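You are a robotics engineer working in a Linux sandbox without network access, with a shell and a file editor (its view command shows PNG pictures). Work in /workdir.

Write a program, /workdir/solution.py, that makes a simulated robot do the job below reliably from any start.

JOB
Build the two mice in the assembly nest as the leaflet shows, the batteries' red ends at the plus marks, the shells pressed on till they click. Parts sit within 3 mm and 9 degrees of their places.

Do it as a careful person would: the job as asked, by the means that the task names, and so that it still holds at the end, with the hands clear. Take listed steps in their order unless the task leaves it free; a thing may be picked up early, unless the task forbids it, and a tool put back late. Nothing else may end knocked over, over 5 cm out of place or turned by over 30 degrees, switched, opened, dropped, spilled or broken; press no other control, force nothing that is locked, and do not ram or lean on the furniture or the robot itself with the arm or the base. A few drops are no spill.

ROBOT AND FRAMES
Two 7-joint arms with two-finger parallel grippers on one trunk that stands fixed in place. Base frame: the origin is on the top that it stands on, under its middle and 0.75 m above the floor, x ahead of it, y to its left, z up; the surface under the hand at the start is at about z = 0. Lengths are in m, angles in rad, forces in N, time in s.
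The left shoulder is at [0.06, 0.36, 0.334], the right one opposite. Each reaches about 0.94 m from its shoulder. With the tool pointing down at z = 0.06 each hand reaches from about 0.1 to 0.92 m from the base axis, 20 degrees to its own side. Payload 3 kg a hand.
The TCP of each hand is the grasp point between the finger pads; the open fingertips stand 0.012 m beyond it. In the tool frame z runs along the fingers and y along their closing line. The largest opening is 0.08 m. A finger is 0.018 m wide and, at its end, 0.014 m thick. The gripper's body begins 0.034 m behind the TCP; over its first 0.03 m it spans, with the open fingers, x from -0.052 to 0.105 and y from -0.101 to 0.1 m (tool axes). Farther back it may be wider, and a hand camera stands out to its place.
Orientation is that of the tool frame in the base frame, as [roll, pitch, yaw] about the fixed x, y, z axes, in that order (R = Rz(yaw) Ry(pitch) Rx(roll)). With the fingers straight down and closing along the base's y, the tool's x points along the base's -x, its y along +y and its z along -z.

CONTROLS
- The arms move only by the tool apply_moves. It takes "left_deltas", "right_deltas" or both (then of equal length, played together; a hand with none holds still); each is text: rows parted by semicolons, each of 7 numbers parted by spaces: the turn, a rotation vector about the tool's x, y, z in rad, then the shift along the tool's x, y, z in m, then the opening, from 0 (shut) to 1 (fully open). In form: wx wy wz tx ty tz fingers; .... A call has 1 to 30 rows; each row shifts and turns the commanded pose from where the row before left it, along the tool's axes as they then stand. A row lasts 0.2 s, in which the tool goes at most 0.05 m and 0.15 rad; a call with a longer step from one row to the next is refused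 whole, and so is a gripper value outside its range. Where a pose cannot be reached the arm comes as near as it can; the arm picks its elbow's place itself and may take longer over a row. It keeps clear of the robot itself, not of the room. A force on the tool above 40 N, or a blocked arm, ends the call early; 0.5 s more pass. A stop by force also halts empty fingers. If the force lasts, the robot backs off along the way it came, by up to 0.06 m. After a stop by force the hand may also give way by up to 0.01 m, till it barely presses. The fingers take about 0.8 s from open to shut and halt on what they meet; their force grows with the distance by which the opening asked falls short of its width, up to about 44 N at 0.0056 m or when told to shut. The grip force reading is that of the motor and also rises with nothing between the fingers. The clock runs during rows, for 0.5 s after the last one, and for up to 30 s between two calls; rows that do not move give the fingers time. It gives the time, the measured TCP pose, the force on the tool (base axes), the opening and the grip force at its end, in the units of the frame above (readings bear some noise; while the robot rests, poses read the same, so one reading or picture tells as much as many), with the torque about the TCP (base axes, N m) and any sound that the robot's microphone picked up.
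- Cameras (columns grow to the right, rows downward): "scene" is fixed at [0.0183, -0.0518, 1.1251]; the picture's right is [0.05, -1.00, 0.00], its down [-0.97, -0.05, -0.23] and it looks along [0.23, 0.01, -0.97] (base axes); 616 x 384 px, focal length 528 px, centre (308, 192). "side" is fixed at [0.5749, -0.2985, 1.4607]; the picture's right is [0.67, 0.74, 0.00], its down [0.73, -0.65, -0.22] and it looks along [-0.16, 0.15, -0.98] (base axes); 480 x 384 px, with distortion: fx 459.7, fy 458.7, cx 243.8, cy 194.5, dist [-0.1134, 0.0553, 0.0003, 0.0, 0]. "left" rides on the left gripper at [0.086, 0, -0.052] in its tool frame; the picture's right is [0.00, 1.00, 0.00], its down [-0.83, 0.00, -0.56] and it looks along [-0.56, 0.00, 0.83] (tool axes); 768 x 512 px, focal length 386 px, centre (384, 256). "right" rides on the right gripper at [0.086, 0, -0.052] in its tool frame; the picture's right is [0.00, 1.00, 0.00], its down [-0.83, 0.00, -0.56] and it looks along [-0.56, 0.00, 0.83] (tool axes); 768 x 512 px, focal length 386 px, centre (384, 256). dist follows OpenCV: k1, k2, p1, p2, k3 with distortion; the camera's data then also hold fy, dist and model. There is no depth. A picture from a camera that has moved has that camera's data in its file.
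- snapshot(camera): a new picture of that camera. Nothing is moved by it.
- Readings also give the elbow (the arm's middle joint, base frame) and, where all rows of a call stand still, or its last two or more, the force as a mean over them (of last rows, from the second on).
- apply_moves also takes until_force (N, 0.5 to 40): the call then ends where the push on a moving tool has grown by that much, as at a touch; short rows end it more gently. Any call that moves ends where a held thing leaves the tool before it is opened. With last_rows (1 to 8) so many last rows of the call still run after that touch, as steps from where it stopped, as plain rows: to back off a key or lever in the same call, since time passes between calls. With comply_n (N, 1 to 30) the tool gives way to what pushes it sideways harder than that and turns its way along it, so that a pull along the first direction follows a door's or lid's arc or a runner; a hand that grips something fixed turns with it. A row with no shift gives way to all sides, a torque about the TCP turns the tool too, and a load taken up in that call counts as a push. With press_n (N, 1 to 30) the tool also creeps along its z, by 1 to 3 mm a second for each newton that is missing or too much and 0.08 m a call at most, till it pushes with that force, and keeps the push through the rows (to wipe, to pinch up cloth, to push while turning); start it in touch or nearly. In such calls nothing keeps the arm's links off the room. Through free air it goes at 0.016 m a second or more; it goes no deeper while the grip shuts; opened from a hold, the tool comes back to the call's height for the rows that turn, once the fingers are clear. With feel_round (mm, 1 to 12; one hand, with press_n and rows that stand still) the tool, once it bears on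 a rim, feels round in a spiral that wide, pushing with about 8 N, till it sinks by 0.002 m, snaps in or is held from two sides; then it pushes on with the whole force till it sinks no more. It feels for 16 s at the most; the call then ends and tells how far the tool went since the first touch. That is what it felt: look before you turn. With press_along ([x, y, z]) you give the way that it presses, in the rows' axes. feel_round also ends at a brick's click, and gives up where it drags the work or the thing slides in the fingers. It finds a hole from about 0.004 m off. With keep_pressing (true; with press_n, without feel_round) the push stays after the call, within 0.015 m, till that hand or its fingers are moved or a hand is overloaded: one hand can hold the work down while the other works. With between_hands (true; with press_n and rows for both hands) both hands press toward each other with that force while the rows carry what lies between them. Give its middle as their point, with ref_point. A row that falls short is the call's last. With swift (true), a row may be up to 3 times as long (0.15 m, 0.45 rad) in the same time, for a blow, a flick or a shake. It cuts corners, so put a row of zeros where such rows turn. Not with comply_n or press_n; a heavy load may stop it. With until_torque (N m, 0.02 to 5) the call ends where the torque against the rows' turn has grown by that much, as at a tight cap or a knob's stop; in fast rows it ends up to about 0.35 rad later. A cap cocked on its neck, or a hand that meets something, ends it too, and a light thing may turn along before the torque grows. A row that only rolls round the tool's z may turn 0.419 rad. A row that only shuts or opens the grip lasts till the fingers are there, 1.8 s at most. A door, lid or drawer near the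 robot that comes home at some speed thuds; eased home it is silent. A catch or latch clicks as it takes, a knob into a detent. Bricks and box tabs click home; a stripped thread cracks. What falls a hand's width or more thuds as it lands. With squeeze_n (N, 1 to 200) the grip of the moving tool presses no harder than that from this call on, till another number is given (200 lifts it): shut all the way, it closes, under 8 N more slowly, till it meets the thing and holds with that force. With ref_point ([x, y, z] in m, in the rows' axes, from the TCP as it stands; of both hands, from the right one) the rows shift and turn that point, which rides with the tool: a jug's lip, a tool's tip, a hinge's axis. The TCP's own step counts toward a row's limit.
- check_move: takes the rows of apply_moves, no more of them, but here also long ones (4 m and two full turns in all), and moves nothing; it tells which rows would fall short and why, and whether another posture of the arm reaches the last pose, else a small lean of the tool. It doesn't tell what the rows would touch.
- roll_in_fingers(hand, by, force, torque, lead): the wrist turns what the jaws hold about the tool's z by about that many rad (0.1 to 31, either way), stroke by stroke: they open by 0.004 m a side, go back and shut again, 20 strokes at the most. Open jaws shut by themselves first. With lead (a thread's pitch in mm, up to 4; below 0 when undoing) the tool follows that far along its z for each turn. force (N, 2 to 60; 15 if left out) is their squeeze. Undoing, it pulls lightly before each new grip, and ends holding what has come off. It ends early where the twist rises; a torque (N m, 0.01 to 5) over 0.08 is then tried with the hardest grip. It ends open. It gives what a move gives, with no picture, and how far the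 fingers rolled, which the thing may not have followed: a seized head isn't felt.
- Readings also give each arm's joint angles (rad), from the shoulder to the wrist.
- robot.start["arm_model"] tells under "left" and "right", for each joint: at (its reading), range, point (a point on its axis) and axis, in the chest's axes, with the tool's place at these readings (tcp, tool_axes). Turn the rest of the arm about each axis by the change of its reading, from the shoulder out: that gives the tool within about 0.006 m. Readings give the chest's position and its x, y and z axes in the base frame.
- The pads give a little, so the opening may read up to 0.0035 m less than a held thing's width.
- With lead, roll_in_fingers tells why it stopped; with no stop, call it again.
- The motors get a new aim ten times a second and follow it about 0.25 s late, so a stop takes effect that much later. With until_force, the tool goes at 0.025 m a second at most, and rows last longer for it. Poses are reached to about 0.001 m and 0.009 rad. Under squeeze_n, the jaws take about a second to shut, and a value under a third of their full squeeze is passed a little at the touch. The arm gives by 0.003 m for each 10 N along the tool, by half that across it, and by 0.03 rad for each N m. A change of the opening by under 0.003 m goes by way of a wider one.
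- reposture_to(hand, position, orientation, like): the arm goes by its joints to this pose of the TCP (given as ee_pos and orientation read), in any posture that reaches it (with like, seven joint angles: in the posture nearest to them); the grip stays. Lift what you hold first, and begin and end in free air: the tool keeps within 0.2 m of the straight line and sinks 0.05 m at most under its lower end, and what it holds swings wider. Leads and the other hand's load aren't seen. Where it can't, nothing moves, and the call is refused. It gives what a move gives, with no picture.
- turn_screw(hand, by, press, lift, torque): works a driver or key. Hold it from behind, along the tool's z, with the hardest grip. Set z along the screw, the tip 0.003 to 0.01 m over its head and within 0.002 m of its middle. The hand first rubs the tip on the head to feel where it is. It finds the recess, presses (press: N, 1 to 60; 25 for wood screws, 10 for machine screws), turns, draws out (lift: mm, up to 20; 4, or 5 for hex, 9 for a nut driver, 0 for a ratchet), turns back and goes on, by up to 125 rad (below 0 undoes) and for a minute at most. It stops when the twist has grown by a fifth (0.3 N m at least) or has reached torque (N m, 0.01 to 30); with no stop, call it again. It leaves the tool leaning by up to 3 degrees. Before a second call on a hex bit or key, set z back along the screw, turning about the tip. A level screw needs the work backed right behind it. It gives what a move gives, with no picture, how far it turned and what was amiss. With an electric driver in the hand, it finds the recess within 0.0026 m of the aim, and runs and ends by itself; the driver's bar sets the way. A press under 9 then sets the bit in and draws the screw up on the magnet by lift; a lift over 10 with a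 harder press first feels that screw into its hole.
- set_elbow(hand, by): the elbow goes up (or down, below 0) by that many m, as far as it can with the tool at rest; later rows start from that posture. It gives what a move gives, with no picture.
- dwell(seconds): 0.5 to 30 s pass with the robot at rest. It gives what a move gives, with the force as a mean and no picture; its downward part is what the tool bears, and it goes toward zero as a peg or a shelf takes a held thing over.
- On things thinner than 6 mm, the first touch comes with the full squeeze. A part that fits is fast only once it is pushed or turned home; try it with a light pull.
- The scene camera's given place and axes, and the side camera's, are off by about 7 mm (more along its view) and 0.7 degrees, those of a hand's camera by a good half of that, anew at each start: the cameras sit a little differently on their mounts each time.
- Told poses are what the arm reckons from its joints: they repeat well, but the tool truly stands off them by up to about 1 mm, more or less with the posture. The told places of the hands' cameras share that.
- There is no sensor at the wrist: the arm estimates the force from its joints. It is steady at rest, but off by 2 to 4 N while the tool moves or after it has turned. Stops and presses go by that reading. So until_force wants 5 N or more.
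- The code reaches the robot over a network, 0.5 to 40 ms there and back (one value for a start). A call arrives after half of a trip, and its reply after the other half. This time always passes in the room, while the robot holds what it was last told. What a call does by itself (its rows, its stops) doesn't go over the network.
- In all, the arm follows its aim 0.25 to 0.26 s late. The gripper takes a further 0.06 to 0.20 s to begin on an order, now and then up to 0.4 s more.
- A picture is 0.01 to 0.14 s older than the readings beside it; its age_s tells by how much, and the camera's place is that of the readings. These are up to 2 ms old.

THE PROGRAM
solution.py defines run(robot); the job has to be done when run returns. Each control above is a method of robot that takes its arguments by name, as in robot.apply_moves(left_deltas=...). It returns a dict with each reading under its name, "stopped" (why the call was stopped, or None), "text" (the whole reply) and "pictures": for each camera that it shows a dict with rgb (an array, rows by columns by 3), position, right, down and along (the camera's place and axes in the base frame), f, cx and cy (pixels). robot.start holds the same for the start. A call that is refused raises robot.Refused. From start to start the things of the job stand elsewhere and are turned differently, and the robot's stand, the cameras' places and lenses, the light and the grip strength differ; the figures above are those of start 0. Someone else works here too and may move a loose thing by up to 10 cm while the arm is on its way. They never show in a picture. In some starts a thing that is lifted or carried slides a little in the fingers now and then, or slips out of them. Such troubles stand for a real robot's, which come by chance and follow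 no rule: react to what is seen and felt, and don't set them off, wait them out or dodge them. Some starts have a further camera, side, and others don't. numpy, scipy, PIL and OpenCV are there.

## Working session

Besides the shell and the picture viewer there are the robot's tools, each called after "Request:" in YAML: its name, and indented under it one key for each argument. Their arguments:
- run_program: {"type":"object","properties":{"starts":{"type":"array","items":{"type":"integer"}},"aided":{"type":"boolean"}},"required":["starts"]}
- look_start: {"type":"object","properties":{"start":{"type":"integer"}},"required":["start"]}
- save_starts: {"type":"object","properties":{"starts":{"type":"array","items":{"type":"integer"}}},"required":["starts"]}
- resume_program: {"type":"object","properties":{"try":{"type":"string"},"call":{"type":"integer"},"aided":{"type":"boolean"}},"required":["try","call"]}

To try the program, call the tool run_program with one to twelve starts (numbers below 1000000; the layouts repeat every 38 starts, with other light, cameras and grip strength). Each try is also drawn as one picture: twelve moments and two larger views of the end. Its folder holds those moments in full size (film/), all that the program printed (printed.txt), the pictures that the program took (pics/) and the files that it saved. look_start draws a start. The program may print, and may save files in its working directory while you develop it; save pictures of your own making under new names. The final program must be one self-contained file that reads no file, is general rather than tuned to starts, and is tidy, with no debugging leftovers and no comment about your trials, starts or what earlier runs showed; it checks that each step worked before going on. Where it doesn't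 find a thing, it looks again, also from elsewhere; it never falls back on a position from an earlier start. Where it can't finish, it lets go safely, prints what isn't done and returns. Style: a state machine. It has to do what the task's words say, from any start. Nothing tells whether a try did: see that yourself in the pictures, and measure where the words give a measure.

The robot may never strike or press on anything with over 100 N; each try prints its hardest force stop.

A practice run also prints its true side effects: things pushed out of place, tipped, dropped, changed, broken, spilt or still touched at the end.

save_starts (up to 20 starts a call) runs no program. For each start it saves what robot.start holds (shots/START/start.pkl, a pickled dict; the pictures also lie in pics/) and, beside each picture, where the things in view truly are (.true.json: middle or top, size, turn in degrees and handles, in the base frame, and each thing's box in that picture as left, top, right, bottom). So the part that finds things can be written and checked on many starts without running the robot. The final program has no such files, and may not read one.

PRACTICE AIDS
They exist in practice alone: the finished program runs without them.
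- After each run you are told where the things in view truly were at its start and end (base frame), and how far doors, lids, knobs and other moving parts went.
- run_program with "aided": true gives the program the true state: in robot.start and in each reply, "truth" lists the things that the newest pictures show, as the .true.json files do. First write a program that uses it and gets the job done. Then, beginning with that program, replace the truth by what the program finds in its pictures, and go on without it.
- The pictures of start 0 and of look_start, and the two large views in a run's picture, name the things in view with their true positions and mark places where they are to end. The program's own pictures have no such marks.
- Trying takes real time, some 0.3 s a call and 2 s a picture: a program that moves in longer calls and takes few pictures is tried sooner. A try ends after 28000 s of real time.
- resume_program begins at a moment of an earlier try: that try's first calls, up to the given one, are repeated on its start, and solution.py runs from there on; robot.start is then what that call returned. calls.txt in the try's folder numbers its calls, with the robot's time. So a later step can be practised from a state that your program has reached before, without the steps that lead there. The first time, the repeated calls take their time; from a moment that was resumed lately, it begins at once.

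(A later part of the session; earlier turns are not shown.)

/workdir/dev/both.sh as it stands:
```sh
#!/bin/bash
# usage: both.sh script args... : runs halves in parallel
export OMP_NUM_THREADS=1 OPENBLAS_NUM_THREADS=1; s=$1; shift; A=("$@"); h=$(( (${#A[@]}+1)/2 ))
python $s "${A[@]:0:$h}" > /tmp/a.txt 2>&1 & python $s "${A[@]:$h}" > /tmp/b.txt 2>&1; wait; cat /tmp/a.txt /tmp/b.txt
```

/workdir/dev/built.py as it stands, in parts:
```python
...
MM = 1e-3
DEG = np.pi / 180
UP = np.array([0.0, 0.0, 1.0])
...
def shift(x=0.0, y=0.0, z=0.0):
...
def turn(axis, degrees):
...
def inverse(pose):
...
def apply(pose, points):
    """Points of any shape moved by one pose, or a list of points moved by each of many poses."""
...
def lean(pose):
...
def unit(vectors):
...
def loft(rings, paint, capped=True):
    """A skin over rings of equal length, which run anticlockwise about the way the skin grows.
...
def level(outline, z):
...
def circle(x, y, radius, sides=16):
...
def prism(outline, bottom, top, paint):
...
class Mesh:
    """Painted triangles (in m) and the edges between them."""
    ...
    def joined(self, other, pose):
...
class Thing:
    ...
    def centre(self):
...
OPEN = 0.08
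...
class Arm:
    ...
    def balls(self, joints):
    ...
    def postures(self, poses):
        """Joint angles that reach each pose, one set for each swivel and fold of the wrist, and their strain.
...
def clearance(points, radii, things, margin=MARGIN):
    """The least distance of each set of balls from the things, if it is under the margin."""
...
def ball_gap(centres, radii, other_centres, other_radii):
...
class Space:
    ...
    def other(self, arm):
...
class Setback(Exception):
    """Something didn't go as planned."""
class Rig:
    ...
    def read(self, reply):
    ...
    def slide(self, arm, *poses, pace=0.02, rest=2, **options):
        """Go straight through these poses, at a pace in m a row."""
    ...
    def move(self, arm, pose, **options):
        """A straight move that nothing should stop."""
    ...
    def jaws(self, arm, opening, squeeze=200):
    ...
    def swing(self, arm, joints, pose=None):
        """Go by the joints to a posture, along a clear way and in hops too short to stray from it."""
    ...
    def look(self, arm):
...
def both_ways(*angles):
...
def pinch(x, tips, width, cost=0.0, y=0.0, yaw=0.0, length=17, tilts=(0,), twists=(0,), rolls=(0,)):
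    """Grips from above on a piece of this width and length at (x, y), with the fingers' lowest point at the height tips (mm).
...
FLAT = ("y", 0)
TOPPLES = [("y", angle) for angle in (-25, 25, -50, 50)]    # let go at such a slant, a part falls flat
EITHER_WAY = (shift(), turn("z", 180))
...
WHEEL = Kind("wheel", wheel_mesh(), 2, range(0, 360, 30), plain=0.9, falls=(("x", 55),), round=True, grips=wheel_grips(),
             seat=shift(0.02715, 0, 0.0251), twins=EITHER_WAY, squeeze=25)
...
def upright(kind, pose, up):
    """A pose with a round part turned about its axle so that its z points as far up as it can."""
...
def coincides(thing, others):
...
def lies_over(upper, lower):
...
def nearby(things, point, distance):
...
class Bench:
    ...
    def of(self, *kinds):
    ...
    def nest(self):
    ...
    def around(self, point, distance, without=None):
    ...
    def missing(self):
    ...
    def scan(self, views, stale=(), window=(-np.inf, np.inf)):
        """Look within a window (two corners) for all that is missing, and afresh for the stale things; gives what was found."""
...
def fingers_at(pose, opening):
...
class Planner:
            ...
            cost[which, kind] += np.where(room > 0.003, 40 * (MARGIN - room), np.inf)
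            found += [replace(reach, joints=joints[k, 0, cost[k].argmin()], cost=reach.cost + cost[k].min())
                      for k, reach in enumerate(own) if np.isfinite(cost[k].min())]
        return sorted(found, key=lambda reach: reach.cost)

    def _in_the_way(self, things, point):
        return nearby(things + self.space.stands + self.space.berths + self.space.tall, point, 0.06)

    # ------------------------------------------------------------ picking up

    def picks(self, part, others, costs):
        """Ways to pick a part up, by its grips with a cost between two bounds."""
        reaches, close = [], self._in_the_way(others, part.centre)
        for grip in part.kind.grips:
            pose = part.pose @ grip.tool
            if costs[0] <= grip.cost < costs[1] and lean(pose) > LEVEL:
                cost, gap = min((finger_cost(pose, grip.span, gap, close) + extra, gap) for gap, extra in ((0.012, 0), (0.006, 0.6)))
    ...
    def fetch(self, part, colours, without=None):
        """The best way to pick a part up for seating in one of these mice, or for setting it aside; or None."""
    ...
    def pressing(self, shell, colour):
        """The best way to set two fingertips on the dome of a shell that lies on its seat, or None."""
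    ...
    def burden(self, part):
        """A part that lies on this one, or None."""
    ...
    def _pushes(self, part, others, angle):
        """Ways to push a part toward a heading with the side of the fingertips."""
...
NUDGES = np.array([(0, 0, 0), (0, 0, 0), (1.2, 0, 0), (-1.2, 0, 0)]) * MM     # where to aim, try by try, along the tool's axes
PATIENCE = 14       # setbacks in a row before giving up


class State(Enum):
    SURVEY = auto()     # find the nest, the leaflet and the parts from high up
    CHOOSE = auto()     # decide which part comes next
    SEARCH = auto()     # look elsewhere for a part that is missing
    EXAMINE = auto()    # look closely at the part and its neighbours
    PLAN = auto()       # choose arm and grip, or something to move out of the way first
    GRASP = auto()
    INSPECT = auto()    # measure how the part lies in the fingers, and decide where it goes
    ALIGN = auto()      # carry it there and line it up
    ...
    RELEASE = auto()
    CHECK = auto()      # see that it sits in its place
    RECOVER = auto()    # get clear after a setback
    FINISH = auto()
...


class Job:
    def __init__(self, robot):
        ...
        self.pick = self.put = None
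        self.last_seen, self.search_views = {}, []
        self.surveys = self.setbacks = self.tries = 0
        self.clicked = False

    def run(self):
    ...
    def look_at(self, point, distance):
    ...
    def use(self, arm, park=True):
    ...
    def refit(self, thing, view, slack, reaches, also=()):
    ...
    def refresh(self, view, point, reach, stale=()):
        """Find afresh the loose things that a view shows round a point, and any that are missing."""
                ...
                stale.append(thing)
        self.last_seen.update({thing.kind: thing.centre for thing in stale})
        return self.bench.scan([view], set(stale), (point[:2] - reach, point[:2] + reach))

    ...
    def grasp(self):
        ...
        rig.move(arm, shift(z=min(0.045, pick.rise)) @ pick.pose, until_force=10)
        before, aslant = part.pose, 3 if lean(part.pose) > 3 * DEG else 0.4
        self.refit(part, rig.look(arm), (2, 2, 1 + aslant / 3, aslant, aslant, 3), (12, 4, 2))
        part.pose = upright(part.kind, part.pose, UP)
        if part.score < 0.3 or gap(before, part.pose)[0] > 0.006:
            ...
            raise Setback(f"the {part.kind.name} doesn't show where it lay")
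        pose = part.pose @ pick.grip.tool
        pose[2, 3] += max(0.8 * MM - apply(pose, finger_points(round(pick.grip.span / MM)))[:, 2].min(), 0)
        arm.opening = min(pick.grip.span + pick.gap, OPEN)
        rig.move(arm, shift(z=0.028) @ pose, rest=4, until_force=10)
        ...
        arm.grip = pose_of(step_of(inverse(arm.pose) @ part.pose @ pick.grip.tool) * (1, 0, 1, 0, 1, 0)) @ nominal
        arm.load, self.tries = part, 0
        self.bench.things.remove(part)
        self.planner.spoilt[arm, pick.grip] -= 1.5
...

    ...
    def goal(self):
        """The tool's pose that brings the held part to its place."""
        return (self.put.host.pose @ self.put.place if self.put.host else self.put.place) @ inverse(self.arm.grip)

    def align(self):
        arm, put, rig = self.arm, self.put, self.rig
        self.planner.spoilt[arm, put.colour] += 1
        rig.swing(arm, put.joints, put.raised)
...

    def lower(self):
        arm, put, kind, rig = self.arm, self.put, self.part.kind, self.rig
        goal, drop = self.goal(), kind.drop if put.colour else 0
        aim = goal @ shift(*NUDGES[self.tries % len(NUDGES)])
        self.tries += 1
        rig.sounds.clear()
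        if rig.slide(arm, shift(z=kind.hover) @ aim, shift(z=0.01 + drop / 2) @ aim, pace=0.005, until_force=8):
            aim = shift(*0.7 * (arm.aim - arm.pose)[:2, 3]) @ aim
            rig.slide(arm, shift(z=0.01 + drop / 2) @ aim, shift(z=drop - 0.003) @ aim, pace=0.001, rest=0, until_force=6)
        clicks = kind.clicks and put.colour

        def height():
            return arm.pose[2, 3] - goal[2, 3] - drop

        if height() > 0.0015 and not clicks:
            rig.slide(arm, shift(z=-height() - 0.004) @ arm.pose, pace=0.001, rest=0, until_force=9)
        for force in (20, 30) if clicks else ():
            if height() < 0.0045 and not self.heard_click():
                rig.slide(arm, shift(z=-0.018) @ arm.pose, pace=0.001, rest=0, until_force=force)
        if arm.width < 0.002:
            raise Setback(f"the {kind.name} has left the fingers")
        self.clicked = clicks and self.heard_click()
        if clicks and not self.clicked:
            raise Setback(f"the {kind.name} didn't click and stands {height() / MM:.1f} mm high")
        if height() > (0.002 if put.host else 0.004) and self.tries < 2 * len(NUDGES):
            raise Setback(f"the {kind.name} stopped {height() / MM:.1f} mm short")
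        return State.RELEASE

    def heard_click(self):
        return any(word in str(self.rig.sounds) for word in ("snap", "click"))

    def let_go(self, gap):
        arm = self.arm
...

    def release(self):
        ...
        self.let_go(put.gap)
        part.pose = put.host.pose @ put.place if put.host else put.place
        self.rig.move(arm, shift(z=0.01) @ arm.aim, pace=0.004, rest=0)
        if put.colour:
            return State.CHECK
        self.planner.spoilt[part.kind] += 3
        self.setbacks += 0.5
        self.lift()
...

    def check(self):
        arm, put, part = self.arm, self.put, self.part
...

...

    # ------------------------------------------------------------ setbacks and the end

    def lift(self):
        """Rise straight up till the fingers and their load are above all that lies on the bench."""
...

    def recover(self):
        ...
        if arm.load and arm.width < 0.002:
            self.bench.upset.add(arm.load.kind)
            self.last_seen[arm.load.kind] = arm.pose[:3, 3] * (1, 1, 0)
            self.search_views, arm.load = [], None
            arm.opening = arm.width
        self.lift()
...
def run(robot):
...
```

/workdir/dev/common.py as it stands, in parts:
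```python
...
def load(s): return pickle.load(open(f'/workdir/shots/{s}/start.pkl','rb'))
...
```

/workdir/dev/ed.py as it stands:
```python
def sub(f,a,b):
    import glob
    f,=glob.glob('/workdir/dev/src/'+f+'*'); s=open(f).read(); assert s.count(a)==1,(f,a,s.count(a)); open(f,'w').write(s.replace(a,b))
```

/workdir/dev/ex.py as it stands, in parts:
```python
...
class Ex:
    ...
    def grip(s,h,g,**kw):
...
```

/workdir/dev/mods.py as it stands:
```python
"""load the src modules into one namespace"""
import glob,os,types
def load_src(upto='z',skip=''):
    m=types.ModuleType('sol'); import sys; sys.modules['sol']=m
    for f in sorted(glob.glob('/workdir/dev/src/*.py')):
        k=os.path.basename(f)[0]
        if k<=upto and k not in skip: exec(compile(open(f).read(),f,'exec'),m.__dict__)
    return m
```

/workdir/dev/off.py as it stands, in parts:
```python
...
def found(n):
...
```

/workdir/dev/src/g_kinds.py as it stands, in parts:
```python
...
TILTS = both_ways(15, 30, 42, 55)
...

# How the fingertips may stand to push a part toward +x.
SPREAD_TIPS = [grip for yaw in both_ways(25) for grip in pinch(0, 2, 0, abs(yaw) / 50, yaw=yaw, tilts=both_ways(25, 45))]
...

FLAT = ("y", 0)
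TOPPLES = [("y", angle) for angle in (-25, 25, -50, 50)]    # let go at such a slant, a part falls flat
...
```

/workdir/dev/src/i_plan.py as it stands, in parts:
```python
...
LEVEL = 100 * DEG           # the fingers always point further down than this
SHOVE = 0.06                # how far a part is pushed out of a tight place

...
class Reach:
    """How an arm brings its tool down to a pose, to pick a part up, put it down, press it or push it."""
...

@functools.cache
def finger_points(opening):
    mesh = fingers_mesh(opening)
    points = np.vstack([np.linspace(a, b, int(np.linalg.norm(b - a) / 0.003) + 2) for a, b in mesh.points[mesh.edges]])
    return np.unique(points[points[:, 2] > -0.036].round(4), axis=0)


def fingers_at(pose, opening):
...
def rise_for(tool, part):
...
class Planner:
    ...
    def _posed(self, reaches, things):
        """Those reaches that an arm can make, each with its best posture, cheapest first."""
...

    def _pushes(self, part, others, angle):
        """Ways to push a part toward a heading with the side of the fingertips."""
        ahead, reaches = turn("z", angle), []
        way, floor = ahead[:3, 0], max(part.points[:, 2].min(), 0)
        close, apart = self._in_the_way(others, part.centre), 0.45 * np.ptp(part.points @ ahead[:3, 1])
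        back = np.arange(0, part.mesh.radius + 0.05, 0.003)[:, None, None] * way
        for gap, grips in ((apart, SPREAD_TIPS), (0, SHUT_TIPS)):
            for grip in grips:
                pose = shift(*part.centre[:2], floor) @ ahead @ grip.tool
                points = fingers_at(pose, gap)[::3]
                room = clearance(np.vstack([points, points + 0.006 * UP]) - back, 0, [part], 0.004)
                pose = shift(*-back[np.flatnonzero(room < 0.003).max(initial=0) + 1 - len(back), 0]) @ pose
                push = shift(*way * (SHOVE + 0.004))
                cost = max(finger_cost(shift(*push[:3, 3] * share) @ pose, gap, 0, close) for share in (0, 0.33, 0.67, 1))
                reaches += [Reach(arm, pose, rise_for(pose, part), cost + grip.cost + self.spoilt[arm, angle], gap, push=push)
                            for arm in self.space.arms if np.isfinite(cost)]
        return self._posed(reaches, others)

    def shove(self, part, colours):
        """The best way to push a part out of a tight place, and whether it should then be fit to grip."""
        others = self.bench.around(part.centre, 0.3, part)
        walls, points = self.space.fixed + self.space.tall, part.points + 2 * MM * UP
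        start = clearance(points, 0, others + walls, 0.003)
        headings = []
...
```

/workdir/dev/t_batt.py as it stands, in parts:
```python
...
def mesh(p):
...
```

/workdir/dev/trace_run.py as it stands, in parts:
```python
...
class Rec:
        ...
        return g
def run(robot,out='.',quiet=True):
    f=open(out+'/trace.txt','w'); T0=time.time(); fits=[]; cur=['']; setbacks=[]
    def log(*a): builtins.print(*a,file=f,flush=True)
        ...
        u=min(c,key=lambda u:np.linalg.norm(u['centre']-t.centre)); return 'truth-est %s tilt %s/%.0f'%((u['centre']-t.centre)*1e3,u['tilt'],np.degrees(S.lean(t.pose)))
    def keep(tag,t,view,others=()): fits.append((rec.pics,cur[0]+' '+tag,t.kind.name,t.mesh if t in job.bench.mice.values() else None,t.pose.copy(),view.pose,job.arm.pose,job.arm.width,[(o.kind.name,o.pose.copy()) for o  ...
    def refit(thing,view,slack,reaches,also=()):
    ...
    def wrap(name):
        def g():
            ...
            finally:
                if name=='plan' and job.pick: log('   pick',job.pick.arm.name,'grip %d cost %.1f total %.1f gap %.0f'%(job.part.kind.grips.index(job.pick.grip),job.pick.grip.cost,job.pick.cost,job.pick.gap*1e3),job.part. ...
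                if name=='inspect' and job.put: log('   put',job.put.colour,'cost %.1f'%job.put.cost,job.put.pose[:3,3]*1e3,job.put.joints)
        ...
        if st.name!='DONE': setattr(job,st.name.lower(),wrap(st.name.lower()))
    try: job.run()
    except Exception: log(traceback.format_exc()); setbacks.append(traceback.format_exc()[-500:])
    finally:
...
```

Request:
run_program:
  starts: [10]
  aided: true

```text
start 10: the program ran to its end; ended at 130 s after 105 calls; force stops 0; side effects: none; picture: runs/024_start10/film.png
truly, at the start (base frame, m): white mouse base middle [0.4, 0.258, 0.008], turned -86.0 degrees; circuit board middle [0.196, 0.297, 0.009], turned 148.0 degrees; scroll wheel middle [0.28, 0.285, 0.026], turned -90.0 degrees; red-tipped battery middle [0.172, 0.022, 0.005], turned 38.0 degrees; small receiver middle [0.486, 0.169, 0.009], turned -128.0 degrees; blue mouse base middle [0.363, -0.108, 0.008], turned 97.0 degrees; circuit board middle [0.508, -0.24, 0.009], turned 102.0 degrees; scroll wheel middle [0.184, -0.126, 0.026], turned -117.0 degrees; red-tipped battery middle [0.174, -0.327, 0.005], turned 103.0 degrees; small receiver middle [0.223, 0.042, 0.009], turned 19.0 degrees; white button shell middle [0.397, 0.432, 0.015], turned -132.0 degrees; white battery cover middle [0.562, 0.354, 0.015], turned 40.0 degrees; blue button shell middle [0.423, -0.306, 0.015], turned -178.0 degrees; blue battery cover middle [0.253, -0.313, 0.015], turned -158.0 degrees; leaflet middle [0.617, 0.038, 0.133], turned -92.0 degrees; parts holder middle [0.184, -0.126, 0.014], turned -117.0 degrees
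truly, at the end (base frame, m): white mouse base middle [0.4, 0.258, 0.008], turned -86.0 degrees; circuit board middle [0.196, 0.297, 0.009], turned 148.0 degrees; scroll wheel middle [0.28, 0.285, 0.026], turned -90.0 degrees; red-tipped battery middle [0.172, 0.022, 0.005], turned 38.0 degrees; small receiver middle [0.486, 0.169, 0.009], turned -128.0 degrees; blue mouse base middle [0.363, -0.108, 0.008], turned 97.0 degrees; circuit board middle [0.508, -0.24, 0.009], turned 102.0 degrees; scroll wheel middle [0.184, -0.126, 0.026], turned -117.0 degrees; red-tipped battery middle [0.174, -0.327, 0.005], turned 103.0 degrees; small receiver middle [0.223, 0.042, 0.009], turned 19.0 degrees; white button shell middle [0.397, 0.432, 0.015], turned -132.0 degrees; white battery cover middle [0.562, 0.354, 0.015], turned 40.0 degrees; blue button shell middle [0.423, -0.306, 0.015], turned -178.0 degrees; blue battery cover middle [0.253, -0.313, 0.015], turned -158.0 degrees; parts holder middle [0.184, -0.126, 0.014], turned -117.0 degrees
```

```bash
cat /workdir/runs/024_start10/log.txt | tr -d "'[](),"
```

```text
left 0.0 50 1 z14 op0.0 1 stretched 90; z14 op0.7 1 stretched 90; z35 op0.0 2 "ots body" 126
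no way 0.0 62
left 0.0 33 0 z14 op0.0 2 "ots body" 121; z14 op0.7 2 "ots body" 121; z35 op0.0 2 "ots body" 121
left 0.0 55 0 z14 op0.0 1 stretched 125; z14 op0.7 1 stretched 125; z35 op0.0 1 stretched 109
left 0.7 50 1 z14 op0.0 2 "ots body" 129; z14 op0.7 2 "ots body" 129; z35 op0.0 2 "ots body" 129
left 0.7 62 1 z14 op0.0 2 "ots body" 106; z14 op0.7 2 "ots body" 106; z35 op0.0 2 "ots body" 120
left 0.7 33 0 z14 op0.0 2 "ots body" 125; z14 op0.7 2 "ots body" 125; z35 op0.0 2 "ots body" 125
left 0.7 55 0 z14 op0.0 2 "ots body" 99; z14 op0.7 2 "ots body" 99; z35 op0.0 2 "ots body" 120
left 1.3 50 1 z14 op0.0 2 "ots body" 129; z14 op0.7 2 "ots body" 129; z35 op0.0 2 "ots body" 129
left 1.3 62 1 z14 op0.0 1 shoulder 116; z14 op0.7 1 shoulder 116; z35 op0.0 1 shoulder 99
left 1.3 33 0 z14 op0.0 2 "ots body" 124; z14 op0.7 2 "ots body" 124; z35 op0.0 2 "ots body" 124
left 1.3 55 0 z14 op0.0 2 "ots body" 97; z14 op0.7 2 "ots body" 97; z35 op0.0 2 "ots body" 120
no way -1.57 50
no way -1.57 62
no way -1.57 33
no way -1.57 55
52 right model z 12.7 touch z 14.6 True  0.38 -0.43 0.6021098382004844
58 right model z 16.5 touch z 19.7 True 0.17 0.14 0.2859351329505183
66 right model z 26.6 touch z 29.0 True  0.46 -0.48 2.115098484273166
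75 right model z 37.9 touch z 38.6 True  0.19 -0.47 0.2240110062594806
```

```bash
cd /workdir/dev
cat > /tmp/e4.py <<'E'
import sys; sys.path.insert(0,'/workdir/dev')
from ed import sub
sub('d_','''    + [(0.085, y, -0.066, 0.02) for y in (-0.01, 0.01)] + [(0.055, 0, -0.082, 0.016), (-0.03, 0, -0.066, 0.026)]''',
'''    + [(x, y, z, radius) for x, z, radius in ((0.085, -0.066, 0.02), (-0.042, -0.0545, 0.012)) for y in (-0.01, 0.01)]
    + [(0.055, 0, -0.082, 0.016), (-0.03, 0, -0.072, 0.024)]''')
sub('b_','''    front = np.roll(circle(0, 0, 102, 32), 8, axis=0)[:17]
    return Mesh(prism(np.vstack([front, [(-165, 90), (-165, -90)]]), -100, 330, "white"))''','''    outline = np.vstack([np.roll(circle(0, 0, 104, 32), 8, axis=0)[:17], [(-165, 90), (-165, -90)]])
    return Mesh(loft([level(outline * 0.88, 0), level(outline, 30), level(outline, 330)], "white"))''')
sub('g_','TILTS = both_ways(15, 30, 42, 55)','TILTS = both_ways(16, 32, 42, 50)')
sub('g_','''    grips += pinch(0, -3.4, 43.7, 1.5, length=4, tilts=TILTS)
''','''    grips += pinch(0, -3.4, 43.7, 1.5, length=4, tilts=TILTS) + pinch(0, -0.8, 43.7, 1.8, length=4, tilts=TILTS)
    for side in (-1, 1):
        grips += pinch(side * 5, -3.4, 43.7, 2.5, length=4, tilts=side * np.array([32, 50]), twists=both_ways(15))
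''')
sub('g_','tilts=(-52, -47, 47, 52))','tilts=(-50, -46, 46, 50))')
sub('g_','for tilt in (-55, -35, 35, 55):','for tilt in (-70, -55, -35, 35, 55, 70):')
sub('g_','''pinch(0, 2, 0, 1, yaw=yaw, tilts=both_ways(25, 42, 55))]''','''pinch(0, 2, 0, 1, yaw=yaw, tilts=both_ways(30, 48), rolls=both_ways(22))]''')
sub('i_','''def finger_cost(''','''def gripping(part, grip):
    """The tool's pose for a grip on a part, raised a little if the fingertips would touch the bench."""
    pose = part.pose @ grip.tool
    return shift(z=np.clip(0.8 * MM - fingers_at(pose, grip.span)[:, 2].min(), 0, 2 * MM)) @ pose


def finger_cost(''')
sub('i_','''            pose = part.pose @ grip.tool
            if costs[0] <= grip.cost < costs[1] and lean(pose) > LEVEL:
''','''            if costs[0] <= grip.cost < costs[1] and lean(part.pose @ grip.tool) > LEVEL:
                pose = gripping(part, grip)
''')
E
python /tmp/e4.py; V=1 ./both.sh t_plan.py 9 10 17 20 21 33 | cut -c1-700 | sed -E 's/[a-z]+:[lr] g0.0 c[0-4]\.[0-9] ?//g'
```

```text
9 29s ~cirboa:l g1.0 c7.7 ~cirboa:l g1.2 c8.0 blocker ~blubatcov:l g0.0 c6.5 SHOVE receiver [64.  0.] gap0 tilt0 c1.0 SHOVE receiver [ 32. -55.] gap0 tilt37 c5.8 ~rec:l g1.0 c7.2 ~rec:l g0.1 c9.8 ~rec:l g0.1 c12.8 ~rec:l g0.1 c15.8 LOOP receiver
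10 38s ~blubas:r g2.0 c8.0 ~cirboa:r g1.9 c8.9 blocker ~blubatcov:l g0.7 c7.6 STUCK battery at [ 0.17 -0.33  0.01]
17 35s nest ~cirboa:l g0.6 c7.9 nest ~bat:l g0.0 c6.0 whibas:r g0.4 c4.7 ~whibutshe:r g3.5 c11.1 STUCK blue button shell at [ 0.63 -0.31  0.01]
20 24s ~cirboa:l g1.0 c7.5 whe:r g1.1 c12.5 STUCK battery at [ 0.07 -0.48  0.01]
21 45s nest ~cirboa:l g0.0 c6.7 blocker ~rec:l g0.0 c6.1 STUCK battery at [ 0.16 -0.3   0.01]
33 27s nest blocker ~blubutshe:r g0.0 c6.4 STUCK battery at [0.44 0.04 0.01]
```

```bash
cd /workdir/dev; cat > t_why.py <<'E'
from off import *
def why(sp,a,q,others):
    b=a.balls(q); r=a.radii; L=a.ball_links; o=sp.other(a); out,far,root=L>1,L>3,L<=1
    return dict(table=clearance(b[:,out],r[out],[TABLE]).min(),fix=clearance(b[:,out],r[out],sp.fixed).min(),tall=clearance(b[:,out],r[out],sp.tall).min(),things=clearance(b[:,out],r[out],others).min(),berth=clearance(b[:,far],r[far],sp.berths).min(),other=ball_gap(b,r,o.balls(o.rest),o.radii).min()-SHY_OF_OTHER,self=ball_gap(b[:,far],r[far],b[:,root],r[root]).min()-SHY_OF_SELF)
for arg in sys.argv[1:]:
    n,x,y=arg.split(','); rig,b=found(int(n)); P=Planner(rig.space,b); sp=rig.space; p=min(b.parts,key=lambda t:np.hypot(*(t.centre[:2]-(float(x),float(y)))))
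    others=[t for t in b.around(p.centre,.3,p) if not t.kind.grips or t.kind is WHEEL]; close=P._in_the_way(others,p.centre); res=[]
    for g in p.kind.grips:
        if lean(p.pose@g.tool)<LEVEL: continue
        pose=gripping(p,g); f=finger_cost(pose,g.span,.006,close)
        for a in rig.arms:
            j,s=a.postures(np.array([pose,shift(z=.07)@pose]))
            for k in np.flatnonzero(np.isfinite(s).all(0))[::3]:
                w=why(sp,a,j[:,k],others); res.append((min(w.values())-(.02 if np.isinf(f) else 0),a.name,g,f,pose,w))
    res.sort(key=lambda t:-t[0]); seen=set(); print(n,p.kind.name,(p.centre*1e3).round(1),'lean %.0f'%(lean(p.pose)/DEG))
    for m,an,g,f,pose,w in res:
        if g in seen: continue
        seen.add(g); print('  ',an,'cost %.1f w%.0f'%(g.cost,g.width*1e3),'tilt %.0f cam %.1f'%(180-lean(pose)/DEG,pose[2,0]),'f %.1f'%f,{k:round(float(v)*1e3) for k,v in w.items() if v<.008})
        if len(seen)>3: break
E
OMP_NUM_THREADS=1 python t_why.py 10,.17,-.33 17,.63,-.31 20,.07,-.48 21,.16,-.3 33,.44,.04
```

```text
10 battery [ 175.  -328.8    5.1] lean 0
   left cost 3.6 w44 tilt 32 cam -0.5 f 0.0 {'table': 6, 'berth': 2}
   left cost 5.3 w44 tilt 32 cam -0.5 f 0.0 {'table': 6, 'berth': 1}
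   left cost 5.3 w44 tilt 32 cam -0.5 f 0.0 {'table': 6, 'berth': 0}
   left cost 4.0 w44 tilt 50 cam 0.8 f 0.0 {'table': 5, 'berth': 0}
17 blue button shell [ 632.2 -311.9   15.1] lean 0
   right cost 0.9 w57 tilt 7 cam 0.0 f 0.1 {'fix': -9, 'tall': 6, 'things': 6}
   right cost 2.8 w57 tilt 0 cam 0.0 f 0.0 {'fix': -11, 'tall': -6, 'things': -6}
   right cost 1.6 w57 tilt 17 cam -0.3 f 0.1 {'fix': -12}
   right cost 2.0 w57 tilt 33 cam -0.5 f 0.1 {'fix': -17}
20 battery [  67.1 -480.3    5.1] lean 0
   right cost 5.5 w10 tilt 50 cam 0.8 f 0.0 {'table': 5, 'berth': 1}
   right cost 5.8 w44 tilt 50 cam 0.8 f 0.0 {'table': 5, 'berth': -2}
   right cost 4.0 w44 tilt 50 cam 0.8 f 1.1 {'table': 5, 'berth': -4}
   right cost 4.8 w10 tilt 50 cam 0.8 f 0.0 {'table': 5, 'berth': -6, 'self': 0}
21 battery [ 158.2 -296.8    5.1] lean 0
   left cost 5.5 w10 tilt 50 cam 0.8 f 0.0 {'table': 5, 'berth': -1}
   left cost 5.1 w10 tilt 32 cam -0.5 f 0.0 {'table': 6, 'berth': -5, 'other': 0}
   left cost 5.1 w10 tilt 32 cam -0.5 f 0.0 {'table': 6, 'things': -6, 'berth': 6}
   left cost 3.3 w10 tilt 32 cam -0.5 f 0.0 {'table': 6, 'things': -6, 'berth': -6, 'other': 7}
33 battery [444.1  36.2   5.1] lean 0
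   left cost 1.8 w44 tilt 0 cam 0.0 f inf {}
   right cost 1.5 w44 tilt 0 cam 0.0 f inf {}
   right cost 2.5 w44 tilt 16 cam -0.3 f inf {}
   right cost 2.5 w44 tilt 16 cam 0.3 f inf {}
```

```bash
cd /workdir/dev; cat > /tmp/e5.py <<'E'
import sys; sys.path.insert(0,'/workdir/dev')
from ed import sub
sub('b_','circle(0, 0, 104, 32)','circle(0, 0, 102, 32)')
sub('g_','''        grips += pinch(side * 5, -3.4, 43.7, 2.5, length=4, tilts=side * np.array([32, 50]), twists=both_ways(15))
    for y in (-14, 14):
        grips += pinch(0, -3.4, 10, 1.5, y=y, yaw=90, tilts=TILTS, twists=both_ways(30))
''','''        leaning = side * np.array([33, 51])
        grips += pinch(side * 6, -3.6, 43.7, 2.5, length=4, tilts=leaning, twists=both_ways(15))
        grips += pinch(0, -3.4, 10, 1.5, y=side * 14, yaw=90, tilts=TILTS, twists=both_ways(30))
        grips += pinch(0, -3.6, 10, 2, y=side * 20, yaw=90, tilts=leaning, twists=both_ways(20, 35, 48))
''')
sub('i_','''np.where(room > 0.003, 40 * (MARGIN - room), np.inf)''','''np.where(room > 0.003, 40 * (MARGIN - room) + 500 * np.maximum(0.0055 - room, 0), np.inf)''')
E
python /tmp/e5.py; OMP_NUM_THREADS=1 python t_why.py 10,.17,-.33 20,.07,-.48 21,.16,-.3; cat > t_shove.py <<'E'
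from t_why import *
rig,b=found(17); P=Planner(rig.space,b); sp=rig.space; p=b.of(SHELLS['blue'])[0]; others=[t for t in b.around(p.centre,.3,p) if not t.kind.grips]
print(b.of(LEAFLET)[0].pose[:3,3])
for ang in range(160,320,20):
    keep=[]; P._posed=lambda r,o:keep.extend(r); P._pushes(p,others,ang); res=[]
    for r in keep:
        if r.arm.name=='left': continue
        j,s=r.arm.postures(np.array(r.stations)); k=s.max(0).argmin()
        if np.isfinite(s[:,k]).all(): w=why(sp,r.arm,j[:,k],others); res.append((min(w.values()),w,r))
    m,w,r=max(res,key=lambda t:t[0]); print(ang,len(keep),(r.pose[:3,3]*1e3).round(),r.pose[:3,2].round(2),{k:round(float(v)*1e3) for k,v in w.items() if v<.008})
E
OMP_NUM_THREADS=1 python t_shove.py
```

```text
10 battery [ 175.  -328.8    5.1] lean 0
   left cost 4.1 w44 tilt 51 cam 0.8 f 0.0 {'table': 4, 'berth': 5}
   left cost 3.6 w44 tilt 33 cam -0.5 f 0.0 {'table': 4, 'berth': 7}
   left cost 5.4 w44 tilt 33 cam -0.5 f 0.0 {'table': 4, 'berth': 5}
   left cost 5.4 w44 tilt 33 cam -0.5 f 0.0 {'table': 4, 'berth': 4}
20 battery [  67.1 -480.3    5.1] lean 0
   right cost 6.3 w10 tilt 51 cam 0.8 f 0.0 {'table': 4}
   right cost 5.6 w10 tilt 51 cam 0.8 f 0.0 {'table': 4, 'berth': 6}
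   right cost 7.0 w10 tilt 51 cam 0.8 f 0.0 {'table': 4}
   right cost 5.8 w44 tilt 51 cam 0.8 f 0.0 {'table': 4, 'berth': 3}
21 battery [ 158.2 -296.8    5.1] lean 0
   left cost 6.3 w10 tilt 51 cam 0.8 f 0.0 {'table': 4, 'berth': 8}
   left cost 7.0 w10 tilt 51 cam 0.8 f 0.0 {'table': 4, 'things': 4}
   right cost 5.6 w10 tilt 51 cam 0.8 f 0.0 {'table': 4, 'things': 4}
   left cost 5.5 w10 tilt 50 cam 0.8 f 0.0 {'table': 5, 'berth': 1}
[ 0.61 -0.03  0.  ]
160 336 [ 667. -330.   18.] [ 0.13  0.35 -0.93] {'fix': 0, 'tall': -4, 'things': -4}
180 336 [ 668. -317.   18.] [ 0.5   0.32 -0.8 ] {'table': 8, 'tall': -2, 'things': -2}
200 336 [ 670. -304.   18.] [ 0.36  0.48 -0.8 ] {'table': 8, 'tall': -2, 'things': -2}
220 294 [ 665. -285.   15.] [ 0.54  0.45 -0.71] {'fix': 4, 'tall': -14, 'things': -14}
240 164 [ 652. -278.   15.] [ 0.35  0.61 -0.71] {'fix': -12, 'tall': 4, 'things': 4}
260 82 [ 636. -261.   18.] [ 0.41  0.44 -0.8 ] {'table': 8, 'fix': 4, 'tall': -3, 'things': -3}
280 104 [ 618. -263.   18.] [ 0.23  0.55 -0.8 ] {'table': 8, 'fix': 0, 'tall': 7, 'things': 7}
300 188 [ 603. -271.   18.] [ 0.32  0.5  -0.8 ] {'table': 8, 'fix': -1}
```

```bash
cd /workdir/dev; cat > /tmp/e6.py <<'E'
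import sys,re; sys.path.insert(0,'/workdir/dev')
from ed import sub
s=open('/workdir/dev/src/g_kinds.py').read(); a=s.index('# How the fingertips may stand'); b=s.index('FLAT = ("y", 0)')
s=s[:a]+'''@functools.cache
def fingertip_poses():
    """The tool in all its slants, with its shut fingertips just above the origin."""
    return np.array([grip.tool for yaw in range(0, 180, 15) for grip in pinch(0, 2, 0, yaw=yaw, tilts=TILTS, rolls=both_ways(12, 24))])


'''+s[b:]; open('/workdir/dev/src/g_kinds.py','w').write(s)
s=open('/workdir/dev/src/i_plan.py').read(); a=s.index('    def _pushes'); b=s.index('    def shove')
s=s[:a]+'''    def _pushes(self, part, others, angle):
        """Ways to push a part toward a heading with the sides of the fingertips, best of all spread apart behind its middle."""
        frame = shift(*part.centre[:2], max(part.points[:, 2].min(), 0)) @ turn("z", angle)
        outline, way = apply(inverse(frame), part.points), frame[:3, 0]
        close, breadth, push = self._in_the_way(others, part.centre), np.ptp(outline[:, 1]), shift(*way * SHOVE)
        poses = np.concatenate([shift(outline[:, 0].min() - 0.012, side * 0.3 * breadth) @ fingertip_poses() for side in (0, -1, 1)])
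        spread = (np.abs(poses[:, 1, 1]) > 0.9) & (np.abs(poses[:, 2, 1]) < 0.1) & (np.abs(poses[:, 1, 3]) < 0.1 * breadth)
        costs = 1 - spread + 4 * np.abs(poses[:, 1, 3]) / breadth + (1 + poses[:, 2, 2])
        poses = frame @ poses
        balls = apply(np.array([poses, push @ poses]), HAND_BALLS[:, :3])
        room = clearance(balls, HAND_BALLS[:, 3], close + self.space.fixed + [TABLE], 0.01).min(0)
        steps, reaches = np.arange(0.03, -0.04, -0.002)[:, None, None] * way, []
        for k in np.argsort(costs - 400 * room)[:40]:
            gap = 0.45 * breadth * spread[k]
            points = fingers_at(poses[k], gap)[::3]
            touching = clearance(np.vstack([points, points + 0.006 * UP]) + steps, 0, [part], 0.004) < 0.002
            pose = shift(*steps[min(np.flatnonzero(touching).max(initial=0) + 1, len(steps) - 1), 0]) @ poses[k]
            cost = max(finger_cost(shift(*way * SHOVE * share) @ pose, gap, 0, close) for share in (0, 0.33, 0.67, 1))
            reaches += [Reach(arm, pose, rise_for(pose, part), cost + costs[k] + self.spoilt[arm, angle], gap, push=push)
                        for arm in self.space.arms if np.isfinite(cost)]
        return self._posed(reaches, others)

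'''+s[b:]; open('/workdir/dev/src/i_plan.py','w').write(s)
sub('i_','SHOVE = 0.06 ','SHOVE = 0.065')
E
python /tmp/e6.py; V=1 ./both.sh t_plan.py 9 10 17 20 21 32 | cut -c1-900 | sed -E 's/[a-z]+:[lr] g0.0 c[0-4]\.[0-9] ?//g'
```

```text
9 15s cirboa:l g0.6 c7.2 ~cirboa:l g1.2 c8.0 blocker ~blubatcov:l g0.0 c6.5 SHOVE receiver [-61.  22.] gap0 tilt20 c2.4 ~rec:l g1.0 c7.0 ~rec:l g0.1 c9.8 ~rec:l g0.1 c12.8 ~rec:l g0.1 c15.8 ~rec:l g0.1 c18.8 LOOP receiver
10 12s ~blubas:r g2.0 c8.0 ~cirboa:r g1.9 c8.9 blocker ~blubatcov:l g0.7 c7.6 ~bat:l g3.6 c11.6 ~rec:r g2.0 c8.2 
17 7s nest ~cirboa:l g0.6 c7.9 nest ~bat:l g0.0 c6.0 whibas:r g0.4 c4.7 ~whibutshe:r g3.5 c11.9 SHOVE blue button shell [-50. -42.] gap0 tilt39 c4.7 
20 10s ~cirboa:l g1.0 c7.5 whe:r g1.1 c12.5 ~bat:r g6.3 c14.8 ~rec:l g1.9 c8.5 blubatcov:r g0.0 c5.0 ~whibatcov:r g2.1 c9.5 
21 8s nest ~cirboa:l g0.0 c6.7 ~bat:l g5.6 c13.7 ~rec:r g1.4 c7.9 
32 13s nest ~cirboa:l g0.0 c6.0 ~bat:r g1.6 c8.7 ~bat:r g1.5 c9.7 ~rec:l g0.8 c7.1 ~rec:r g0.8 c7.5 ~blubutshe:l g2.4 c10.8 ~blubatcov:l g4.3 c11.6 
```

```bash
cd /workdir/dev; cat > /tmp/e7.py <<'E'
import sys,re; sys.path.insert(0,'/workdir/dev')
from ed import sub
sub('g_','''tilts=(-50, -46, 46, 50)), lying)''','''tilts=(-50, -46, 46, 50)), shift(z=3.5 * MM) @ lying)''')
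sub('g_','''TOPPLES = [("y", angle) for angle in (-25, 25, -50, 50)]    # let go''','''TOPPLES = [(axis, side * angle) for axis, angle in (("x", 12), ("y", 25), ("y", 50)) for side in (-1, 1)]  # let go''')
# ---------------- job
sub('j_','''    GRASP = auto()
''','''    SHOVE = auto()      # push a part out of a tight place
    GRASP = auto()
''')
sub('j_','''    CHECK = auto() ''','''    PRESS = auto()      # press on a shell that hasn't clicked yet
    CHECK = auto() ''')
sub('j_','''PATIENCE = 14       # setbacks in a row before giving up
''','''SWEEPS = ((0.32, (0.18, 0.47), 4), (0.22, (0.12, 0.3, 0.5), 6))     # searches of the bench: distance, x of the rows, columns
PATIENCE = 16       # setbacks in a row before giving up
''')
sub('j_','''        self.last_seen, self.search_views = {}, []
        self.surveys = self.setbacks = self.tries = 0
        self.clicked = False
''','''        self.search_views, self.given_up = [], set()    # where to look for what is missing, and kinds that weren't found
        self.surveys = self.sweeps = self.setbacks = self.tries = self.presses = 0
''')
s=open('/workdir/dev/src/j_job.py').read()
def between(a,b,new):
    global s
    i=s.index(a); j=s.index(b,i); s=s[:i]+new+s[j:]
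between('''        self.last_seen.update(''','''    # ------------------------------------------------------------ picking up''','''        found = self.bench.scan([view], set(stale), (point[:2] - reach, point[:2] + reach))
        for thing in set(stale):
            if self.bench.missing()[thing.kind] and not any(coincides(thing, [other]) for other in found if other.kind is thing.kind):
                self.miss(thing.kind, thing.centre)
        return found

    def miss(self, kind, point):
        """Note that a part is gone from where it was, so that the search begins there."""
        self.bench.upset.add(kind)
        self.search_views[:0] = [(point * (1, 1, 0), distance) for distance in (0.2, 0.3)]

    def search(self):
        if not self.search_views:
            if self.sweeps == len(SWEEPS):
                self.given_up.update(self.bench.missing())
                return State.CHOOSE
            distance, rows, columns = SWEEPS[self.sweeps]
            points = [np.array([x, self.bench.nest.centre[1] + y, 0]) for x in rows for y in np.linspace(-0.42, 0.42, columns)]
            points.sort(key=lambda point: np.linalg.norm(point - self.arm.pose[:3, 3]))
            self.search_views = [(point, distance) for point in points]
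            self.sweeps += 1
            self.bench.upset.update(self.bench.missing())
            self.bench.ghosts.clear()
        point, distance = self.search_views.pop(0)
        self.refresh(self.look_at(point, distance), point, 0.85 * distance)
        return State.CHOOSE

    # ------------------------------------------------------------ deciding

    def choose(self):
        if not self.steps:
            return State.FINISH
        self.rig.jaws(self.arm, OPEN)
        if set(self.bench.missing()) - self.given_up:
            return State.SEARCH
        step = self.steps[0]
        in_nest = [part for part in self.bench.parts if part.kind not in step.values() and lies_over(part, self.bench.nest)
                   and (part.kind is not WHEEL or WHEEL in self.bench.upset)]
        choices = [(part, []) for part in in_nest] or [(part, [colour for colour in step if step[colour] is part.kind])
                                                       for part in self.bench.of(*step.values())]
        if not choices:
            return State.FINISH
        picks = [self.planner.fetch(*choice) for choice in choices]
        costs = [(pick.cost + 0.5 * (pick.arm is not self.arm) if pick else 100) - 200 * lies_over(part, self.bench.nest)
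                 for pick, (part, _) in zip(picks, choices)]
        best = int(np.argmin(costs))
        self.part, self.colours = choices[best]
        self.arm = picks[best].arm if picks[best] else self.arm
        return State.EXAMINE

    def examine(self):
        expected, point = self.part, self.part.centre
        view = self.look_at(point, 0.19)
        for mouse in nearby(self.bench.mice.values(), point, 0):
            self.refit(mouse, view, (2, 2, 0.7, 0.3, 0.3, 1.5), (8, 4, 2))
        found = [thing for thing in self.refresh(view, point, 0.14, [expected]) if thing.kind is expected.kind]
        self.part = min(found, key=lambda thing: np.linalg.norm(thing.centre - point), default=None)
        if not self.part:
            self.bench.ghosts.append(expected)
            raise Setback(f"the {expected.kind.name} isn't where it was")
        if self.part.score < self.part.kind.plain and self.sweeps < len(SWEEPS):
            self.bench.things.remove(self.part)
            self.bench.ghosts.append(self.part)
            self.miss(self.part.kind, point)
            raise Setback(f"what seemed to be a {expected.kind.name} doesn't look like one from close by")
        return self.judge(self.colours) or State.PLAN

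    def plan(self):
        obstacle = self.planner.burden(self.part)
        self.pick = None if obstacle else self.planner.fetch(self.part, self.colours)
        if self.pick:
            return State.GRASP
        remedy = obstacle or self.planner.remedy(self.part, self.colours)
        if not remedy:
            raise Setback(f"there is no way to grip the {self.part.kind.name}")
        self.setbacks += 0.5
        if isinstance(remedy, Reach):
            self.pick = remedy
            return State.SHOVE
        self.part, self.colours = remedy, []
        return State.EXAMINE

    def shove(self):
        reach, arm, rig = self.pick, self.pick.arm, self.rig
        self.planner.spoilt[arm, reach.grip] += 2
        if self.touch_down(reach, 0):
            raise Setback(f"the fingers met something beside the {self.part.kind.name}")
        start = arm.aim
        rig.slide(arm, reach.push @ start, pace=0.004, until_force=10)
        way = (arm.pose - start)[:3, 3] * (1, 1, 0)
        self.part.pose = shift(*0.8 * way) @ self.part.pose
        self.bench.upset.add(self.part.kind)
        rig.move(arm, shift(*-0.006 * unit(way)) @ arm.aim, rest=0)
        self.lift()
        rig.jaws(arm, OPEN)
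        return State.EXAMINE

    def touch_down(self, reach, beyond):
        """Bring the empty fingers down to a pose, or so far beyond it; true if they met something."""
        arm, rig = reach.arm, self.rig
        self.lift()
        self.use(arm)
        rig.jaws(arm, reach.gap)
        rig.swing(arm, reach.joints, reach.raised)
        rig.move(arm, shift(z=0.012 if beyond else 0.03) @ reach.pose, until_force=10)
        return not rig.slide(arm, shift(z=-beyond) @ reach.pose, pace=0.001 if beyond else 0.004, until_force=7)

''')
between('''        before, aslant = part.pose, 3''','''        part.pose = upright(part.kind, part.pose, UP)''','''        before, aslant = part.pose, lean(part.pose) > 3 * DEG
        self.refit(part, rig.look(arm), (2, 2, 1.5, 3, 3, 3) if aslant else (2, 2, 0.35, 0.4, 0.4, 3), (12, 4, 2))
''')
between('''        pose = part.pose @ pick.grip.tool
        pose[2, 3] +=''','''        arm.opening = min(''','''        pose = gripping(part, pick.grip)
''')
between('''        return (self.put.host.pose @ self.put.place''','''

    def align''','''        return self.put.target @ inverse(self.arm.grip)''')
between('''    def lower(self):''','''    def let_go''','''    def lower(self):
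        arm, put, kind, rig = self.arm, self.put, self.part.kind, self.rig
        goal = shift(z=put.drop) @ self.goal()
        aim = goal @ shift(*NUDGES[self.tries % len(NUDGES)])
        self.tries += 1
        rig.sounds.clear()
        near = 0.01 - put.drop / 2
        if rig.slide(arm, shift(z=kind.hover - put.drop) @ aim, shift(z=near) @ aim, pace=0.005, until_force=8):
            aim = shift(*0.7 * (arm.aim - arm.pose)[:2, 3]) @ aim
            rig.slide(arm, shift(z=near) @ aim, shift(z=-0.003) @ aim, pace=0.001, rest=0, until_force=6)
        clicks = kind.clicks and put.colour

        def height():
            return arm.pose[2, 3] - goal[2, 3]

        if clicks and height() < 0.0045 and not self.heard_click():
            rig.slide(arm, shift(z=-0.015) @ arm.pose, pace=0.001, rest=0, until_force=22)
        elif not clicks and height() > 0.0015:
            rig.slide(arm, shift(z=-height() - 0.004) @ arm.pose, pace=0.001, rest=0, until_force=9)
        if arm.width < 0.002:
            raise Setback(f"the {kind.name} has left the fingers")
        if height() > (0.002 if put.host and not clicks else 0.0045) and self.tries < 2 * len(NUDGES) and not self.heard_click():
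            raise Setback(f"the {kind.name} stopped {height() / MM:.1f} mm short")
        return State.RELEASE

    def heard_click(self):
        return self.part.kind.clicks and any(word in str(self.rig.sounds) for word in ("snap", "click"))

''')
between('''        part.pose = put.host.pose @ put.place if put.host else put.place
''','''        self.rig.move(arm, shift(z=0.01)''','''        part.pose = put.target
''')
between('''    def check(self):''','''    # ------------------------------------------------------------ setbacks and the end''','''    def press(self):
        arm, rig = self.put.arm, self.rig
        self.presses += 1
        rig.sounds.clear()
        self.touch_down(self.put, 0.008)
        for force in (20, 30):
            if not self.heard_click():
                rig.slide(arm, shift(z=-0.02) @ arm.pose, pace=0.001, rest=0, until_force=force)
        rig.move(arm, shift(z=0.005) @ arm.pose, rest=0)
        return State.CHECK

    def check(self):
        arm, put, part = self.arm, self.put, self.part
        self.rig.move(arm, shift(z=0.025) @ arm.aim)
        self.rig.jaws(arm, OPEN)
        view = self.rig.look(arm)
        self.refit(put.host, view, (1.5, 1.5, 0.6, 0.3, 0.3, 1), (8, 4, 2))
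        part.pose = put.target
        if not self.heard_click():
            self.refit(part, view, (2, 2, 1.5, 2, 2, 3), (10, 4, 2))
        state = (self.heard_click() or part.score > 0.3) and self.judge([put.colour])
        if not state:
            self.bench.upset.add(part.kind)
            raise Setback(f"the {part.kind.name} doesn't seem to sit in its place")
        self.lift()
        return state

    def judge(self, colours):
        """What follows if the part lies at its place in one of these mice: the next part, or pressing it home."""
        part, middle = self.part, shift(*self.part.mesh.centre)
        for colour, twin in itertools.product(colours, part.kind.twins):
            host = self.bench.mice.get(colour, self.bench.nest)
            distance, angle = gap(host.pose @ part.kind.seat @ twin @ middle, upright(part.kind, part.pose, UP) @ middle)
            if part.kind.clicks and not self.heard_click():
                self.put = self.planner.pressing(part, colour) if distance < 0.006 and angle < 9 * DEG and self.presses < 2 else None
                return self.put and State.PRESS
            if distance < 0.0025 and angle < 6 * DEG:
                self.count_in(colour)
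                return State.CHOOSE
        return None

    def count_in(self, colour):
        part, bench = self.part, self.bench
        bench.things.remove(part)
        bench.built.append(part)
        if colour in bench.mice:
            bench.mice[colour].mesh = bench.mice[colour].mesh.joined(part.mesh, part.kind.seat)
        else:
            bench.mice[colour] = replace(part)
        del self.steps[0][colour]
        self.steps = [step for step in self.steps if step]
        self.planner.spoilt.clear()
        self.rig.sounds.clear()
        self.search_views, self.setbacks, self.sweeps, self.presses = [], 0, 0, 0
        print(f"The {colour} mouse has its {part.kind.name}.")

''')
between('''            self.bench.upset.add(arm.load.kind)
''','''            arm.opening = arm.width''','''            self.miss(arm.load.kind, (arm.before + arm.pose)[:3, 3] / 2)
            self.bench.ghosts.clear()
            arm.load = None
''')
s=s.replace("        arm.load, self.tries = part, 0\n","        arm.load, self.tries, self.presses = part, 0, 0\n")
s=s.replace("        self.planner.spoilt[part.kind] += 3\n","        if lean(part.pose) > 3 * DEG:\n            self.bench.upset.add(part.kind)\n        self.planner.spoilt[part.kind] += 3\n")
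open('/workdir/dev/src/j_job.py','w').write(s)
sub('j_','self.planner.spoilt[arm, reach.grip] += 2\n        if self.touch_down','self.planner.spoilt[arm, round(np.arctan2(*reach.push[1::-1, 3]) / DEG) % 360] += 2\n        if self.touch_down')
E
python /tmp/e7.py; python - <<'E'
s=open('/workdir/dev/trace_run.py').read()
s=s.replace("if name=='plan' and job.pick: log(","if name=='plan' and job.pick and job.pick.push is not None: log('   shove',job.pick.arm.name,job.pick.push[:3,3]*1e3,job.pick.pose[:3,3]*1e3,job.pick.pose[:3,2],job.pick.gap)\n                elif name=='plan' and job.pick: log(")
s=s.replace("def run(robot,out='.',quiet=True):","def run(robot,out='.',quiet=True,hook=None):").replace("    try: job.run()\n","    try: hook(job,log) if hook else job.run()\n")
s=s.replace("t.kind.name,t.mesh if t in","t.kind.name,t.mesh if t in")
open('/workdir/dev/trace_run.py','w').write(s)
E
python build.py dev; V=1 ./both.sh t_plan.py 9 34 | cut -c1-900 | sed -E 's/[a-z]+:[lr] g0.0 c[0-4]\.[0-9] ?//g'; python -c "
import ast,sys
src=open('built.py').read(); ast.parse(src); print(len(src.split('\n')))"
```

```text
9 12s cirboa:l g0.6 c7.2 ~cirboa:l g1.2 c8.0 blocker ~blubatcov:l g0.0 c6.5 SHOVE receiver [-61.  22.] gap0 tilt20 c2.4 ~rec:l g1.0 c7.0 rec:l g0.1 c2.2 
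34 5s ~cirboa:r g1.2 c8.0 ~rec:r g0.8 c6.8 ~blubatcov:r g0.7 c7.4 blubatcov:r g0.0 c6.1
2095
```

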